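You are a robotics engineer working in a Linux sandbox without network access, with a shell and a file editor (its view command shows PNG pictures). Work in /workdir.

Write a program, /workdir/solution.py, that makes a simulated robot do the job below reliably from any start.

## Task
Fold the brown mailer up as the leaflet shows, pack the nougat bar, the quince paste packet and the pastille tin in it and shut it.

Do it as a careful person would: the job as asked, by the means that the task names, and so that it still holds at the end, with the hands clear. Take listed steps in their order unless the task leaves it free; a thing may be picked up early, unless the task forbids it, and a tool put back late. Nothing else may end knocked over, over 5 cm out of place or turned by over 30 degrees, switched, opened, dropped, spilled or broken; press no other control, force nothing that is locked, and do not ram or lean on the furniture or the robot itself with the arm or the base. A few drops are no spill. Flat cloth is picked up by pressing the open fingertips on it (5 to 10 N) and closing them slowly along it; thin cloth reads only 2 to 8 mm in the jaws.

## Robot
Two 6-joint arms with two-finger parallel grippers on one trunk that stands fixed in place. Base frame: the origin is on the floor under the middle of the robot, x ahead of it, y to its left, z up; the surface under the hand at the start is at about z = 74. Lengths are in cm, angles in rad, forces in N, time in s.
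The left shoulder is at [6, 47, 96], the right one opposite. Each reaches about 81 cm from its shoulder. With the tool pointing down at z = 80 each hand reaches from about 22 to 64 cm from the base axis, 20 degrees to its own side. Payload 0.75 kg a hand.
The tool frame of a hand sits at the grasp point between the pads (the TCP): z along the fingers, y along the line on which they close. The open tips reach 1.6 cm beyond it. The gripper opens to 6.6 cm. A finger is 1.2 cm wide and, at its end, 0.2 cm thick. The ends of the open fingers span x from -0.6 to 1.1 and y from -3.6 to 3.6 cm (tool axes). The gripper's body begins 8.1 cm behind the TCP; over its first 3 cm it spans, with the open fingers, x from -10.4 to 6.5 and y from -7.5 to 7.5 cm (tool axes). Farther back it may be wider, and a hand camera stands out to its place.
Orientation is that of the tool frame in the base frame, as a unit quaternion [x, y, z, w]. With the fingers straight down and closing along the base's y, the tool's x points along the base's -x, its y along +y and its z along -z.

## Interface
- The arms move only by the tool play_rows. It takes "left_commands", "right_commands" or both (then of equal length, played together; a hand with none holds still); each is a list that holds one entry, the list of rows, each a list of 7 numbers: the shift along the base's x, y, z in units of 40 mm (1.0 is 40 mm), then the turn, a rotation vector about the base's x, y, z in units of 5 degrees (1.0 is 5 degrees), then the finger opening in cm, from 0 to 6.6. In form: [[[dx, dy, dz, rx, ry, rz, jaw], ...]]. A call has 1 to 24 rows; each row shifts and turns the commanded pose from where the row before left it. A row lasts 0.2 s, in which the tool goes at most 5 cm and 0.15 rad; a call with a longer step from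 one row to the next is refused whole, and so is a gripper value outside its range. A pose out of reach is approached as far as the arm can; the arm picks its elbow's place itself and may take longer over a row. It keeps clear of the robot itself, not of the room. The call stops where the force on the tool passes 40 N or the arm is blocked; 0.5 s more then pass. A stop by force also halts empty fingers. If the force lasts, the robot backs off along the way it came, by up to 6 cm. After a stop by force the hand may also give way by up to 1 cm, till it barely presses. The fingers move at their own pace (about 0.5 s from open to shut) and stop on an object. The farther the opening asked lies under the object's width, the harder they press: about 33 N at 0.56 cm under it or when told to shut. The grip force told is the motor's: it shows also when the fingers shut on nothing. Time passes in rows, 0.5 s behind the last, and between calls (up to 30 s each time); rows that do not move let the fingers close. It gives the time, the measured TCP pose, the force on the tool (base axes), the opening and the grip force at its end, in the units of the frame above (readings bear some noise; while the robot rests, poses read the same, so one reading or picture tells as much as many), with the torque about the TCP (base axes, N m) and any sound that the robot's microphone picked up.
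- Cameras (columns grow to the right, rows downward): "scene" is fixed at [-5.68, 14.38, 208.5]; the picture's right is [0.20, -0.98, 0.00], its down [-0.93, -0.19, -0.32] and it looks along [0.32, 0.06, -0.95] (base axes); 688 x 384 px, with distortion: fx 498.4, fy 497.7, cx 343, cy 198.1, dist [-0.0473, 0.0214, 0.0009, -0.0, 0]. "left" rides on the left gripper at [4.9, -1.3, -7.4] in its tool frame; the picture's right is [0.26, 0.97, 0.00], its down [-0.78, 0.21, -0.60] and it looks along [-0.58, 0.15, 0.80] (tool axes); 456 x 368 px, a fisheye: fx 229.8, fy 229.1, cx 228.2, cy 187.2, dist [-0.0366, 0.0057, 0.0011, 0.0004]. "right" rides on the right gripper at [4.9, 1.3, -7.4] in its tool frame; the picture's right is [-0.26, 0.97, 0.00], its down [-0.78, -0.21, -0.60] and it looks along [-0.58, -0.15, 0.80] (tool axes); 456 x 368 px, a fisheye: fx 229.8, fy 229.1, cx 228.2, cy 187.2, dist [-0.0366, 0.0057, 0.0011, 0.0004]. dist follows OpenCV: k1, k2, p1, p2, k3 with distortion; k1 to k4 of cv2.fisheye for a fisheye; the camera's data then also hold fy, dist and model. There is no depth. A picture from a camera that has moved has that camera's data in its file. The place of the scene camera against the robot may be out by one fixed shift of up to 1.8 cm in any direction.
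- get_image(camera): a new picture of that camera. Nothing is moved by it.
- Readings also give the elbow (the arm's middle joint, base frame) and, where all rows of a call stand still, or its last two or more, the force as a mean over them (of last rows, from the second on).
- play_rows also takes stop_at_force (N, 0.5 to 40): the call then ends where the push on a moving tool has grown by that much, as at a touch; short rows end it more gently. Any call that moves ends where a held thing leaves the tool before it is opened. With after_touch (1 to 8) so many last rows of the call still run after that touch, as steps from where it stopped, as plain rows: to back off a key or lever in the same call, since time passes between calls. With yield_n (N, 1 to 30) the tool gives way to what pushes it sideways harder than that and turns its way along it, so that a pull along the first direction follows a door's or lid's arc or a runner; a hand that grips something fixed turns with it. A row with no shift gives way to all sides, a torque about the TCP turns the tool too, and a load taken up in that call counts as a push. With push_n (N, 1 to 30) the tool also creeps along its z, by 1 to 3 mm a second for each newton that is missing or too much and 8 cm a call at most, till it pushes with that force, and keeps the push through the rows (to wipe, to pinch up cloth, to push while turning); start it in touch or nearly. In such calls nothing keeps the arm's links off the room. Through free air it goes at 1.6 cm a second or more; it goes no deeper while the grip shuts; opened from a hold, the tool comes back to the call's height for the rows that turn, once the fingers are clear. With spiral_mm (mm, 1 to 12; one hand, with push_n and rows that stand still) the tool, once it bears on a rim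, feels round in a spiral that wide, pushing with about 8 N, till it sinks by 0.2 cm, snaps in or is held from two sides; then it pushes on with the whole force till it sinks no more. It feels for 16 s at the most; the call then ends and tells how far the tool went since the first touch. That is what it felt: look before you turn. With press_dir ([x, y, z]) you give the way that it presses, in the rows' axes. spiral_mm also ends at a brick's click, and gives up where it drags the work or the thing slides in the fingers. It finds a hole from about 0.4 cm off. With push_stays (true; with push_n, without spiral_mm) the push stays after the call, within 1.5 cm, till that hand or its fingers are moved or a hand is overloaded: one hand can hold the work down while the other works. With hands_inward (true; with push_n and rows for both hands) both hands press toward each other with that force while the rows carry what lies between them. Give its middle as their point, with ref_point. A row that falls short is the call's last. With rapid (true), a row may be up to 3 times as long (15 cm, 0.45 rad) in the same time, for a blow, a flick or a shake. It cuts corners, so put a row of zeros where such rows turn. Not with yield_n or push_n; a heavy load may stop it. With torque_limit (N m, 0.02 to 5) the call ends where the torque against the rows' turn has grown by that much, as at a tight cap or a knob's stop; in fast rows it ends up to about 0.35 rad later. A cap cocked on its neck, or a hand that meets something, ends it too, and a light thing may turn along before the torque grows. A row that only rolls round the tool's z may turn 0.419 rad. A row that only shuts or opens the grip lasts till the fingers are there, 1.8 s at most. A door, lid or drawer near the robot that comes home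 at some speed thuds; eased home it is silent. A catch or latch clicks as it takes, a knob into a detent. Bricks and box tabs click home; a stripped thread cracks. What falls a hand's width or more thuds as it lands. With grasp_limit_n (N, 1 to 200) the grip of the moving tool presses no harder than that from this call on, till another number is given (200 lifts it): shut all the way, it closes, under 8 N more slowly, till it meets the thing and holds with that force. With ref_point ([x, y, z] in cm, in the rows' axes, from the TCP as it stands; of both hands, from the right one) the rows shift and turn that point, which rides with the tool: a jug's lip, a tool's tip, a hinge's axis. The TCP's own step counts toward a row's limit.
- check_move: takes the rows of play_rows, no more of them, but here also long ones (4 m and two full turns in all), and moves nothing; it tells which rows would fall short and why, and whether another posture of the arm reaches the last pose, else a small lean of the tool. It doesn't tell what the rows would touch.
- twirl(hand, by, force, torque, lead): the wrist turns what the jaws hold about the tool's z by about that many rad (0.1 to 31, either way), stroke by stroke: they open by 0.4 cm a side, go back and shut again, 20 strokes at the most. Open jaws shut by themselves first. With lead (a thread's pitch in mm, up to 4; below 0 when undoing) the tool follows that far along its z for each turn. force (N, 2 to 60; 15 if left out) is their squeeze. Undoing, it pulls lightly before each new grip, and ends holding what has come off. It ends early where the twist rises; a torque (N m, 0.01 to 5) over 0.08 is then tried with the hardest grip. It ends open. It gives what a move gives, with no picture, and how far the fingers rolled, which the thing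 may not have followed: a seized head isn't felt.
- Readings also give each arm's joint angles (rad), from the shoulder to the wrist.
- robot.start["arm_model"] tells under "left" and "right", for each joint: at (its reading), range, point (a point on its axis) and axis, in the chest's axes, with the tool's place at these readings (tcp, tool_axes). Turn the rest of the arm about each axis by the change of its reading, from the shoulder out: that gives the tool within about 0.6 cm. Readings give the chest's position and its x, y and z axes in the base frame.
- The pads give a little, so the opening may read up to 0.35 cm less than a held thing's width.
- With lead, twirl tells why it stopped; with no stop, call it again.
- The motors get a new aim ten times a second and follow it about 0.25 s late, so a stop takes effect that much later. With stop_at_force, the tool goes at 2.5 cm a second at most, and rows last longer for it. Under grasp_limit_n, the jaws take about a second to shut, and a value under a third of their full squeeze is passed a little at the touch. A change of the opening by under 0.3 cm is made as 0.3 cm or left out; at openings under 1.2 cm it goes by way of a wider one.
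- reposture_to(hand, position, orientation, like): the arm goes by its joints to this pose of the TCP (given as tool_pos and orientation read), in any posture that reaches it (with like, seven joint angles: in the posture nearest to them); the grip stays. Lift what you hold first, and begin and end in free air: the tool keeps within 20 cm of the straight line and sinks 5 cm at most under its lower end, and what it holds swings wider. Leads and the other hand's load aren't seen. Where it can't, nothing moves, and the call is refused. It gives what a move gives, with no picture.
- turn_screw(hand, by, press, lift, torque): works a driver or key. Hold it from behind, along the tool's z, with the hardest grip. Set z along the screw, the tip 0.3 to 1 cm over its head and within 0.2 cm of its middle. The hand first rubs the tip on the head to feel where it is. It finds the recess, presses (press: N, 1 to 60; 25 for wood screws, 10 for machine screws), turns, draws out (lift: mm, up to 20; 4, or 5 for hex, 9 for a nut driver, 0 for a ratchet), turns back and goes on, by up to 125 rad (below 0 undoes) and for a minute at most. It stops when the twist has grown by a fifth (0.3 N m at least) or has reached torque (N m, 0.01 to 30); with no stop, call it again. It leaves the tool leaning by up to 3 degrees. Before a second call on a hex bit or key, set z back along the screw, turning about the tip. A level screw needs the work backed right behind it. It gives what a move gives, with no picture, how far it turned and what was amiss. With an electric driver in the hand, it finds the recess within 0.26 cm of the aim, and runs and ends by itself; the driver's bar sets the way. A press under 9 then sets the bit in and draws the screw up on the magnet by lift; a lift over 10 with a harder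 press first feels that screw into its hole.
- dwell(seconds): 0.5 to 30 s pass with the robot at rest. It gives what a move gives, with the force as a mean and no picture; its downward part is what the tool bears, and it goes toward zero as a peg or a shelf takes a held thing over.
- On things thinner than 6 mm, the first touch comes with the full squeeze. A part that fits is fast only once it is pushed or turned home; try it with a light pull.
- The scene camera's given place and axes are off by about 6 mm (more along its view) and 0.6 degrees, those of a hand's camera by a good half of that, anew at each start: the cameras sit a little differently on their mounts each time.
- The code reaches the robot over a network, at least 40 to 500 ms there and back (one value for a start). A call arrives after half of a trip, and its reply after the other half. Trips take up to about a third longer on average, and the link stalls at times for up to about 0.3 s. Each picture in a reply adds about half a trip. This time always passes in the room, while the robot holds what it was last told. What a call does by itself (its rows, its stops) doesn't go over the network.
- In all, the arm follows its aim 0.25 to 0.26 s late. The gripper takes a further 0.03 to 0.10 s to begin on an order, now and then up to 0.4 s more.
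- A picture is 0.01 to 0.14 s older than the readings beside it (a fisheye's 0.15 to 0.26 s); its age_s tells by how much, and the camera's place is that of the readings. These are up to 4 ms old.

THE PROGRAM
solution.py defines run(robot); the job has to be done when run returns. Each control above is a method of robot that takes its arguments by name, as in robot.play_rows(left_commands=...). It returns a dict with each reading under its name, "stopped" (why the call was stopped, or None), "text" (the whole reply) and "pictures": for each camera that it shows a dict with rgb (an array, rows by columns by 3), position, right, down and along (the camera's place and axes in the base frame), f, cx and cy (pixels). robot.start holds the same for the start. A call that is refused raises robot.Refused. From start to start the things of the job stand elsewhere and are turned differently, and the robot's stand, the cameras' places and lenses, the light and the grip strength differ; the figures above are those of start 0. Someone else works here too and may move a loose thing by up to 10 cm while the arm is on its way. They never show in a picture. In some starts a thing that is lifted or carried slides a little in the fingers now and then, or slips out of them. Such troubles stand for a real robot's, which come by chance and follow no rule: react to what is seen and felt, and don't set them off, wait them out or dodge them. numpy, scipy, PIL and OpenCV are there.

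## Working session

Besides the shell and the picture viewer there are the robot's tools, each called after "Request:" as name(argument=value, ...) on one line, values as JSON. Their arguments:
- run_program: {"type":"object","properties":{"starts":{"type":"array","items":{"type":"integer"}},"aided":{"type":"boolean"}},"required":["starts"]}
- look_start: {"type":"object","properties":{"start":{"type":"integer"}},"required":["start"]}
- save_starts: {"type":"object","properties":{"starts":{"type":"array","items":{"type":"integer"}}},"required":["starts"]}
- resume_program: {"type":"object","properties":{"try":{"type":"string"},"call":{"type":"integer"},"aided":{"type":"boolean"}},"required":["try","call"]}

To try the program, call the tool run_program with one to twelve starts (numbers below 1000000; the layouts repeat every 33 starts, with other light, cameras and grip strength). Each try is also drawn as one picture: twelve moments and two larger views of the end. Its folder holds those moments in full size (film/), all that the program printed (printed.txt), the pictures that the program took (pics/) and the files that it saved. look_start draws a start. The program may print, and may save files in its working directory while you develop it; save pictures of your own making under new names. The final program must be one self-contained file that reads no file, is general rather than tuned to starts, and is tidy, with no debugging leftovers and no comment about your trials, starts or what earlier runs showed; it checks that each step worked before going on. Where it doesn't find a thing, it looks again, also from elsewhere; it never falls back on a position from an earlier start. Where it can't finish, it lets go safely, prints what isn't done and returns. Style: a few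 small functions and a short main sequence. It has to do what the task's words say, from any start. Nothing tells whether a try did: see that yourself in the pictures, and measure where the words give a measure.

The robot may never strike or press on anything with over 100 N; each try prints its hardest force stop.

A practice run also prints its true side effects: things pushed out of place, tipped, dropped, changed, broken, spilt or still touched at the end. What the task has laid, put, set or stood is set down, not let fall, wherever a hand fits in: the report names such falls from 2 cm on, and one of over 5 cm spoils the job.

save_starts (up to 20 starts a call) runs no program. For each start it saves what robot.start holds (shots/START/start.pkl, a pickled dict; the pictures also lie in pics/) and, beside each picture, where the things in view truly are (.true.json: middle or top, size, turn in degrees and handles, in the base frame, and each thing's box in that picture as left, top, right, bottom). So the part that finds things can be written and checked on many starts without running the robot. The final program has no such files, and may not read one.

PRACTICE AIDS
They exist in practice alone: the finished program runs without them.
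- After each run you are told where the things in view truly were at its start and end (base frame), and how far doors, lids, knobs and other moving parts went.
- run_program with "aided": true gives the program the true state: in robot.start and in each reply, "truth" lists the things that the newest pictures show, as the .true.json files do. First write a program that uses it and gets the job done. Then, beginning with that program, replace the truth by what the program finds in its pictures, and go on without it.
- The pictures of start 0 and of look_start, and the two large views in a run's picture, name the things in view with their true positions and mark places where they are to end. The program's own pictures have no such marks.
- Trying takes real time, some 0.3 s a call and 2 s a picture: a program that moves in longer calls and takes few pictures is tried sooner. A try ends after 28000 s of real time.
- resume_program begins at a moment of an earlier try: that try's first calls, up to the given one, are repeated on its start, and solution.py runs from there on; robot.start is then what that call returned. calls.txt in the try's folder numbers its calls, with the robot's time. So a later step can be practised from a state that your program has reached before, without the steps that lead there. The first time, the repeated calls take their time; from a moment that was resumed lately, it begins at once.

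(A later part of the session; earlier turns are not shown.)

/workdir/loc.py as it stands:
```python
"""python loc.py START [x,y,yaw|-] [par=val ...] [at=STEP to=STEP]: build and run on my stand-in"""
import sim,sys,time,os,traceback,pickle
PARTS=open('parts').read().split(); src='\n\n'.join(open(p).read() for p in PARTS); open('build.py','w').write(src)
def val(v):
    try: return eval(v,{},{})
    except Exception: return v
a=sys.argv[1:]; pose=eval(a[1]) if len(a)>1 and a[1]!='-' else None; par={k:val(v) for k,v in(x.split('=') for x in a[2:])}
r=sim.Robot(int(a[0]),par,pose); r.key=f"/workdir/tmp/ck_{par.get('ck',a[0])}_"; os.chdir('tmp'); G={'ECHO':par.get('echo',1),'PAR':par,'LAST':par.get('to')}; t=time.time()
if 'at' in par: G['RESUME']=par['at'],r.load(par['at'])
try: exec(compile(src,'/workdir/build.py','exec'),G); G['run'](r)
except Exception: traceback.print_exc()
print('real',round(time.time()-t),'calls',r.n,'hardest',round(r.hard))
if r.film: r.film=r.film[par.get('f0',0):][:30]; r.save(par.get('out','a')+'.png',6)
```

```bash
cd /workdir; cat vision.py; cat dev.py; cat mk.py; cat l.sh; cat lg.sh
```

```text
TABLE = 74.0
CARD = 0.27


def panels():
    """The blank's panels as (parent, outline), in cm with u to the right and v toward the lid.

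    Outlines run anticlockwise and begin with their crease."""
    found = {
        'base': (None, [(-9.33, -5.65), (9.33, -5.65), (9.33, 5.65), (-9.33, 5.65)]),
        'front': ('base', [(9, -5.65), (-9, -5.65), (-9, -12.1), (9, -12.1)]),
        'back': ('base', [(-9, 5.65), (9, 5.65), (9, 12.14), (-9, 12.14)]),
        'lid': ('back', [(-8.25, 12.14), (8.25, 12.14), (8.25, 23.1), (-8.25, 23.1)]),
        'tuck': ('lid', [(-7.85, 23.1), (7.85, 23.1), (7.75, 27.6), (7.1, 28.7), (5.9, 29.15), (-5.9, 29.15),
                         (-7.1, 28.7), (-7.75, 27.6)])}
    ear = [(9, 12.0), (9, 6.0), (14.35, 6.05), (14.35, 10.35), (12.2, 11.7)]
    half = {
        'outer': ('base', [(9.33, 5.8), (9.33, -5.8), (15.84, -5.8), (15.84, 5.8)]),
        'top': ('outer', [(15.84, 5.45), (15.84, -5.45), (16.5, -5.45), (16.5, 5.45)]),
        'inner': ('top', [(16.5, 5.4), (16.5, -5.4), (22.92, -5.1), (22.92, 5.1)]),
        'front ear': ('front', [(u, -v) for u, v in ear[1::-1] + ear[:1:-1]]),
        'back ear': ('back', ear),
        'wing': ('lid', [(8.25, 22.65), (8.25, 12.55), (9.5, 12.7), (10.6, 13.3), (11.9, 14.3), (13, 15.7),
                         (13.9, 17.1), (13.9, 20.6)])}
    for name, (parent, outline) in half.items():
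        mirrored = [(-u, v) for u, v in outline[1::-1] + outline[:1:-1]]
        for side, points in (('right ', outline), ('left ', mirrored)):
            found[side + name] = (side + parent if parent in half else parent, points)
    return {name: (parent, np.array(points, float)) for name, (parent, points) in found.items()}


PANELS = panels()
CREASES = list(PANELS)[1:]


def rim(outline, gap=0.5):
    """Points along an outline, with the outward normal at each."""
    points, normals = [], []
    for a, b in zip(outline, np.roll(outline, -1, 0)):
        n = max(1, int(np.linalg.norm(b - a) / gap))
        t = unit(b - a)
        points += [(*(a + (b - a) * (k + 0.5) / n), 0) for k in range(n)]
        normals += [(t[1], -t[0], 0)] * n
    return np.array(points), np.array(normals)


RIMS = {name: rim(outline) for name, (_, outline) in PANELS.items()}


def fold(x):
    """Where each panel lies, as (R, t) for points of the flat blank, given the pose and the creases in x."""
    u, v, z, yaw = x['pose']
    place = {'base': (turn(Z, yaw), np.array([u, v, z]))}
    for name in CREASES:
        parent, outline = PANELS[name]
        R, t = place[parent]
        hinge, bend = np.array([*outline[0], CARD / 2]), turn([*(outline[1] - outline[0]), 0], x[name])
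        place[name] = R @ bend, t + R @ (hinge - bend @ hinge)
    return place


def cast(place, eye, points):
    """The first panel on the way from the eye to each point: how far (1 is at the point), and its normal."""
    near, normal = np.full(len(points), np.inf), np.zeros((len(points), 3))
    for name, (R, t) in place.items():
        outline = PANELS[name][1]
        origin, rays = (eye - t) @ R, (points - eye) @ R
        far = (CARD / 2 - origin[2]) / (rays[:, 2] + 1e-12)
        hits = origin[:2] + rays[:, :2] * far[:, None]
        edges = np.roll(outline, -1, 0) - outline
        inward = np.c_[-edges[:, 1], edges[:, 0]] / np.linalg.norm(edges, axis=1)[:, None]
        first = np.all(hits @ inward.T > (outline * inward).sum(1) - 0.12, axis=1) & (far > 0) & (far < near)
        near[first], normal[first] = far[first], R[:, 2]
    return near, normal


class View:
    """One picture, with the readings that place its camera."""

    def __init__(self, name, picture, arm=None):
        self.name, self.data, self.arm = name, picture, arm
        self.at = np.array(picture['position'], float)
        self.axes = np.array([picture[k] for k in ('right', 'down', 'along')], float).T
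        self.rgb = cv2.GaussianBlur(np.asarray(picture['rgb'], np.float32), (0, 0), 0.7)
        self.light = self.rgb.mean(-1)
        self.warm = (self.rgb[..., 0] - self.rgb[..., 2]) / (self.rgb.sum(-1) + 15)
        if arm:
            self.q, self.opening = arm.q, arm.opening
            tip, R, _ = arm.fk(arm.q)
            self.at, self.axes = (self.at - tip) @ R, R.T @ self.axes

    def camera(self, x):
        """The camera's place and axes in the base frame."""
        if not self.arm:
            return self.at + x['scene'][:3], Rot.from_rotvec(x['scene'][3:]).as_matrix() @ self.axes
        tip, R, _ = self.arm.fk(self.q + x[self.name + ' joints'])
        return tip + R @ (self.at + x[self.name + ' mount']), R @ self.axes

    def project(self, camera, points):
        a, b, depth = np.moveaxis((points - camera[0]) @ camera[1], -1, 0)
        k = self.data['dist']
        if self.data['model'] == 'fisheye':
            r = np.hypot(a, b) + 1e-9
            t = np.arctan2(r, depth)
            scale = t * np.polyval([k[3], k[2], k[1], k[0], 1], t * t) / r
            a, b = a * scale, b * scale
        else:
            a, b = a / depth, b / depth
            r2 = a * a + b * b
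            scale = np.polyval([k[4], k[1], k[0], 1], r2)
            a, b = (a * scale + 2 * k[2] * a * b + k[3] * (r2 + 2 * a * a),
                    b * scale + 2 * k[3] * a * b + k[2] * (r2 + 2 * b * b))
        return np.stack([a * self.data['f'] + self.data['cx'], b * self.data['fy'] + self.data['cy']], -1)

    def across(self, camera, points, along, outward):
        """The pixels of points on an edge, and the edge's outward normal in the picture."""
        pixels = self.project(camera, points)
        t = self.project(camera, points + 0.05 * along) - pixels
        normal = t[:, ::-1] * [1, -1] / (np.linalg.norm(t, axis=1)[:, None] + 1e-9)
        out = ((self.project(camera, points + 0.05 * outward) - pixels) * normal).sum(1)
        return pixels, normal * np.where(out < 0, -1, 1)[:, None]

    def profiles(self, image, pixels, normal, reach):
        """The image just inside and just outside of each place up to `reach` pixels across an edge."""
        steps = np.arange(-reach - 1.5, reach + 1.6, 0.5)
        grid = (pixels[:, None] + normal[:, None] * steps[:, None]).astype(np.float32)
        values = cv2.remap(image, grid[..., 0], grid[..., 1], cv2.INTER_LINEAR)
        return steps[3:-3], values[:, :-6], values[:, 6:]


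def finger_edges(opening):
    """Points on the outline of the two fingers' ends from TIP, the way along it and the way out of it."""
    found = []
    for s in (-1, 1):
        near, far = (np.array([x, s * (opening / 2 - 0.07), 1.35]) - TIP for x in (0.98, -0.04))
        for p, along, out, span in ((far, near - far, (0, -s, 1), np.linspace(0.2, 0.8, 7)),
                                    (near, (0.18, s * 0.5, -1), (1, s, 0), np.linspace(0.3, 3, 9)),
                                    (far, (-0.35, s * 0.09, -1), (-1, -s, 0), np.linspace(0.3, 3, 9))):
            found += [(p + np.array(along) * t, along, out) for t in span]
    return np.array(found, float).transpose(1, 0, 2)


def camera_mount(views):
    """How far a hand's camera sits off its stated place, from where the open fingers show."""
    shift = np.zeros(3)
    for reach in (24, 16, 10, 5, 3):
        found = []
        for view in views:
            points, along, out = finger_edges(view.opening)
            pixels, normal = view.across((view.at + shift, view.axes), points, along, out)
            steps, inside, outside = view.profiles(view.light, pixels, normal, reach)
            step = (outside - inside) / (outside + inside + 60)
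            good = step.max(1) > 0.05
            found.append((view, points[good], (pixels + normal * steps[step.argmax(1), None])[good], normal[good]))

        def misses(s):
            return np.concatenate([((v.project((v.at + s, v.axes), p) - seen) * n).sum(1) for v, p, seen, n in found] + [s])
        shift = least_squares(misses, shift, loss='cauchy', f_scale=max(0.6, reach / 5)).x
    return shift


def card_edges(view, x, reach, names=PANELS):
    """Match the panels' edges that should show with steps of colour or shade in the picture.

    Gives for each edge point its panel, its place on the blank, the matched pixel, the normal there and a weight."""
    place, camera = fold(x), view.camera(x)
    which = np.concatenate([[list(PANELS).index(n)] * len(RIMS[n][0]) for n in names])
    flat, out = (np.vstack([RIMS[n][k] for n in names]) for k in (0, 1))
    R, t = (np.array([place[n][k] for n in PANELS])[which] for k in (0, 1))
    out, face = np.einsum('nij,nj->ni', R, out), R[:, :, 2]
    sight = np.einsum('nij,nj->ni', R, flat) + t - camera[0]
    flat[:, 2] = CARD * (((sight * out).sum(1) > 0) == ((sight * face).sum(1) < 0))
    points = np.einsum('nij,nj->ni', R, flat) + t
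    along, distance = np.cross(face, out), np.linalg.norm(sight, axis=1)
    aside = np.cross(sight, along)
    aside *= (np.sign((aside * out).sum(1)) / np.linalg.norm(aside, axis=1))[:, None]
    pixels, normal = view.across(camera, points, along, aside)
    behind, other = cast(place, camera[0], points + aside * 0.4)
    hidden = (1 - cast(place, camera[0], points + aside * 0.2)[0]) * distance > 0.8
    free, stepped = np.isinf(behind), np.abs((other * face).sum(1)) < 0.87
    steps, inside, outside = view.profiles(view.warm, pixels, normal, reach)
    _, lit, beyond = view.profiles(view.light, pixels, normal, reach)
    card = (inside > 0.07) & (inside < 0.33) & (lit > 25)
    colour = (inside - outside) / 0.05 * (outside < 0.11) * (beyond > 0.62 * lit)
    shade = np.abs(lit - beyond) / (lit + beyond + 10) / 0.04 * (outside > 0.07) * (outside < 0.33)
    score = np.where(free[:, None], colour, shade) * card
    best = (np.minimum(score, 4 + 0.1 * score) * (1 - 0.3 * (steps / reach) ** 2)).argmax(1)
    shown = ~hidden & (free | stepped) & (view.profiles(view.light, pixels, normal, 0)[1][:, 0] > 12)
    weight = (score[np.arange(len(best)), best] > 1) * np.where(free, 1, 0.4)
    return [a[shown] for a in (which, flat, pixels + normal * steps[best, None], normal, weight)]


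def fit(views, x, spread, reaches=(14, 8, 4, 2.5)):
    """Adjust the entries of x that `spread` names, with their uncertainties, till the model lies on the pictures.

    Gives the new x and the number of edge points that agree with it."""
    sizes = np.cumsum([np.size(x[k]) for k in spread])[:-1]
    scale = np.concatenate([np.broadcast_to(s, np.size(x[k])) for k, s in spread.items()])

    def state(d):
        return {**x, **{k: x[k] + part.reshape(np.shape(x[k])) for k, part in zip(spread, np.split(d * scale, sizes))}}

    def misses(d):
        y = state(d)
        place = fold(y)
        R, t = (np.array([place[n][k] for n in PANELS]) for k in (0, 1))
        return np.concatenate([((view.project(view.camera(y), np.einsum('nij,nj->ni', R[which], flat) + t[which])
                                 - seen) * normal).sum(1) for view, (which, flat, seen, normal, _) in found])

    d = np.zeros(len(scale))
    for reach in reaches:
        found = [(view, card_edges(view, state(d), reach)) for view in views]
        weight = np.concatenate([edges[4] for _, edges in found])
        miss = misses(d)
        J = np.array([(misses(d + step) - miss) / 0.01 for step in np.eye(len(d)) * 0.01]).T
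        start, width = d, reach
        for _ in range(12):
            width = max(0.8, reach / 6, width * 0.7)
            trust = 0.15 * weight / (1 + ((miss + J @ (d - start)) / width) ** 2) ** 2 / width
            d = np.linalg.solve(J.T * trust @ J + np.eye(len(d)), J.T * trust @ (J @ start - miss))
    return state(d), int(((np.abs(misses(d)) < 1.5) & (weight > 0)).sum())


def unknown():
    x = {name: 0.0 for name in CREASES}
    for hand in HANDS:
        x.update({hand + ' joints': np.zeros(6), hand + ' mount': np.zeros(3)})
    return {**x, 'scene': np.zeros(6), 'pose': np.array([0, 0, TABLE, 0.0])}
import builtins, pickle, copy, base64, zlib
np.set_printoptions(suppress=True,precision=2,linewidth=200)
LOCAL='PAR' in globals()
LOG=open('log.txt','w')
def print(*a):
    builtins.print(*a,file=LOG,flush=True)
    if globals().get('ECHO'): builtins.print(*a)
SHORT={'front':'F','back':'B','lid':'lid','tuck':'tuck'}
for s_,S_ in (('left','L'),('right','R')):
    for a_,b_ in (('outer','o'),('top','t'),('inner','i'),('front ear','fe'),('back ear','be'),('wing','w')): SHORT[s_+' '+a_]=S_+b_
def crease_name(n): return n[13:].replace('wall top','top').replace(' wall','').replace(' flap','').replace('lid wing','wing')
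def devify(Base):
  class Dev(Base):
    def __init__(s,robot):
        s.truth={}; s.fresh=set(); s.t=0; s.calls=0; s.shots=[]; s.marks={}; s.stops=0; s.take(robot.start); s.model={k:robot.start.get(k) for k in robot.start if k not in('pictures','truth')}; super().__init__(robot)
    def take(s,rep):
        s.fresh=set()
        for t in rep.get('truth',[]) or []: s.truth[t['name']]=t; s.fresh.add(t['name'])
    def note(s,rep):
        super().note(rep); s.last={k:np.array(v) for k,v in rep.items() if k.endswith('torque')}; s.take(rep); s.t=rep['time_s']; s.calls+=1
        x=[l for l in rep['text'].split('\n') if l and not l.startswith(('left_','right_','chest','time_s','left joints','right joints','stopped','stops so far','left hand out','right hand out','scene','picture'))]
        if x: print('TEXT',x)
    def move(s,*a,**k):
        ok=super().move(*a,**k); s.stops+=(not ok)
        if s.stops>globals().get('STOPS',3): raise Failed('too many stops')
        return ok
    def ang(s): return {crease_name(n):t['now'] for n,t in s.truth.items() if 'now' in t}
    def pose(s): m=s.truth['brown mailer']; return np.array([*m['centre'][:2],74,m['yaw']])
    def cheat(s): s.x.update(s.ang())
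    def picture(s,c):
        rep=s.robot.get_image(camera=c); s.calls+=1; s.take(rep)
        return rep['pictures'][c]
    def view(s,c):
        v=super().view(c)
        if not LOCAL:
            s.shots.append(dict(cam=c,pic={**v.data,'rgb':cv2.imencode('.png',np.asarray(v.data['rgb']))[1]},q=getattr(v,'q',None),opening=getattr(v,'opening',None),x=dict(s.x),ang=s.ang(),fresh={crease_name(n) for n in s.fresh},truth=dict(s.truth),t=s.t,tag=getattr(s,'tag','')))
        return v
    def mark(s,name):
        d={k:v for k,v in s.__dict__.items() if k not in('robot','arm','shots','marks')}; d['heard']=''
        s.marks[name]=copy.deepcopy(dict(job=d,arm={h:a.__dict__ for h,a in s.arm.items()})); print('==',name,'call',s.calls,'t',s.t)
        if LOCAL: s.robot.store(name,s.marks[name])
    @classmethod
    def restore(cls,robot,mark):
        s=cls.__new__(cls); s.__dict__.update(mark['job']); s.robot=robot; s.shots=[]; s.marks={}; s.arm={}; s.stops=0
        for h,d in mark['arm'].items(): s.arm[h]=Arm.__new__(Arm); s.arm[h].__dict__.update(d)
        return s
    def dump(s): pickle.dump(dict(model=s.model,shots=s.shots),open('views.pkl','wb')); pickle.dump(s.marks,open('marks.pkl','wb'))
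    def state(s):
        m=s.truth.get('brown mailer')
        if not m: return ''
        d=(s.x['pose']-s.pose()-s.bias)[[0,1,3]]
        return f"box{d.round(1)}{'t%.0f'%m['tilt'] if m['tilt']>.5 else ''} "+' '.join(f"{SHORT[crease_name(n)]}={t['now']:.0f}{'' if n in s.fresh else '?'}" for n,t in s.truth.items() if 'now' in t and abs(t['now'])>1.5)
    def show(s,tag,h,snap=True,**kw):
        a=s.arm[h]; s.tag=tag
        print(tag,h[0],s.at(h).round(1),'e',(s.at(h)-s.aim(h)).round(1),'F',(a.force@s.axes(h)).round(),s.state())
        if snap and LOCAL: s.robot.snap(tag,**kw)
  return Dev
def play(Job,robot,STEPS):
    R=globals().get('RESUME') if LOCAL or robot.start['time_s']>1 else None; names=[n for n,_ in STEPS]; last=globals().get('LAST') or names[-1]
    b=Job.restore(robot,R[1]) if R else Job(robot)
    try:
        for name,step in STEPS[names.index(R[0]) if R else 0:names.index(last)+1]: b.mark(name); step(b)
        b.mark((names+['last'])[names.index(last)+1])
    except Failed as e: print('FAILED',e)
    except Exception:
        import traceback; print(traceback.format_exc())
    finally: print('time',b.t); b.dump()
"""python mk.py [RUN STEP] [to=STEP] [NAME=val]: write solution.py (dev build), to be resumed from that run's mark"""
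import sys,pickle,base64,zlib
a=[x for x in sys.argv[1:] if '=' not in x]; kw=dict(x.split('=') for x in sys.argv[1:] if '=' in x)
src='\n\n'.join(open(p).read() for p in open('parts').read().split())+f"\nLAST={kw.pop('to',None)!r}\n"+''.join(f'{k}={v}\n' for k,v in kw.items())
if a:
    m=pickle.load(open(f'runs/{a[0]}/marks.pkl','rb'))[a[1]]; print('resume at call',m['job']['calls'],'t',m['job']['t'])
    src+=f"RESUME={a[1]!r},pickle.loads(zlib.decompress(base64.b64decode({base64.b64encode(zlib.compress(pickle.dumps(m)))!r})))\n"
open('solution.py','w').write(src)
#!/bin/bash
python loc.py "$@" | cut -c1-150 | grep -v "^press\|^drag\|look\|jaw\|^down\|^in " | sed 's/ F \[[^]]*\]//' | awk '/!!/{k=$4" "$5" "$6" "$7" "$8; if(s[k]++)next}1' | head -${N:-45}
#!/bin/bash
d=${1:-$(ls -d runs/* | tail -1)}; echo $d; cut -c1-${2:-170} $d/log.txt | grep -v "^press\|^dragged\|  look"
```

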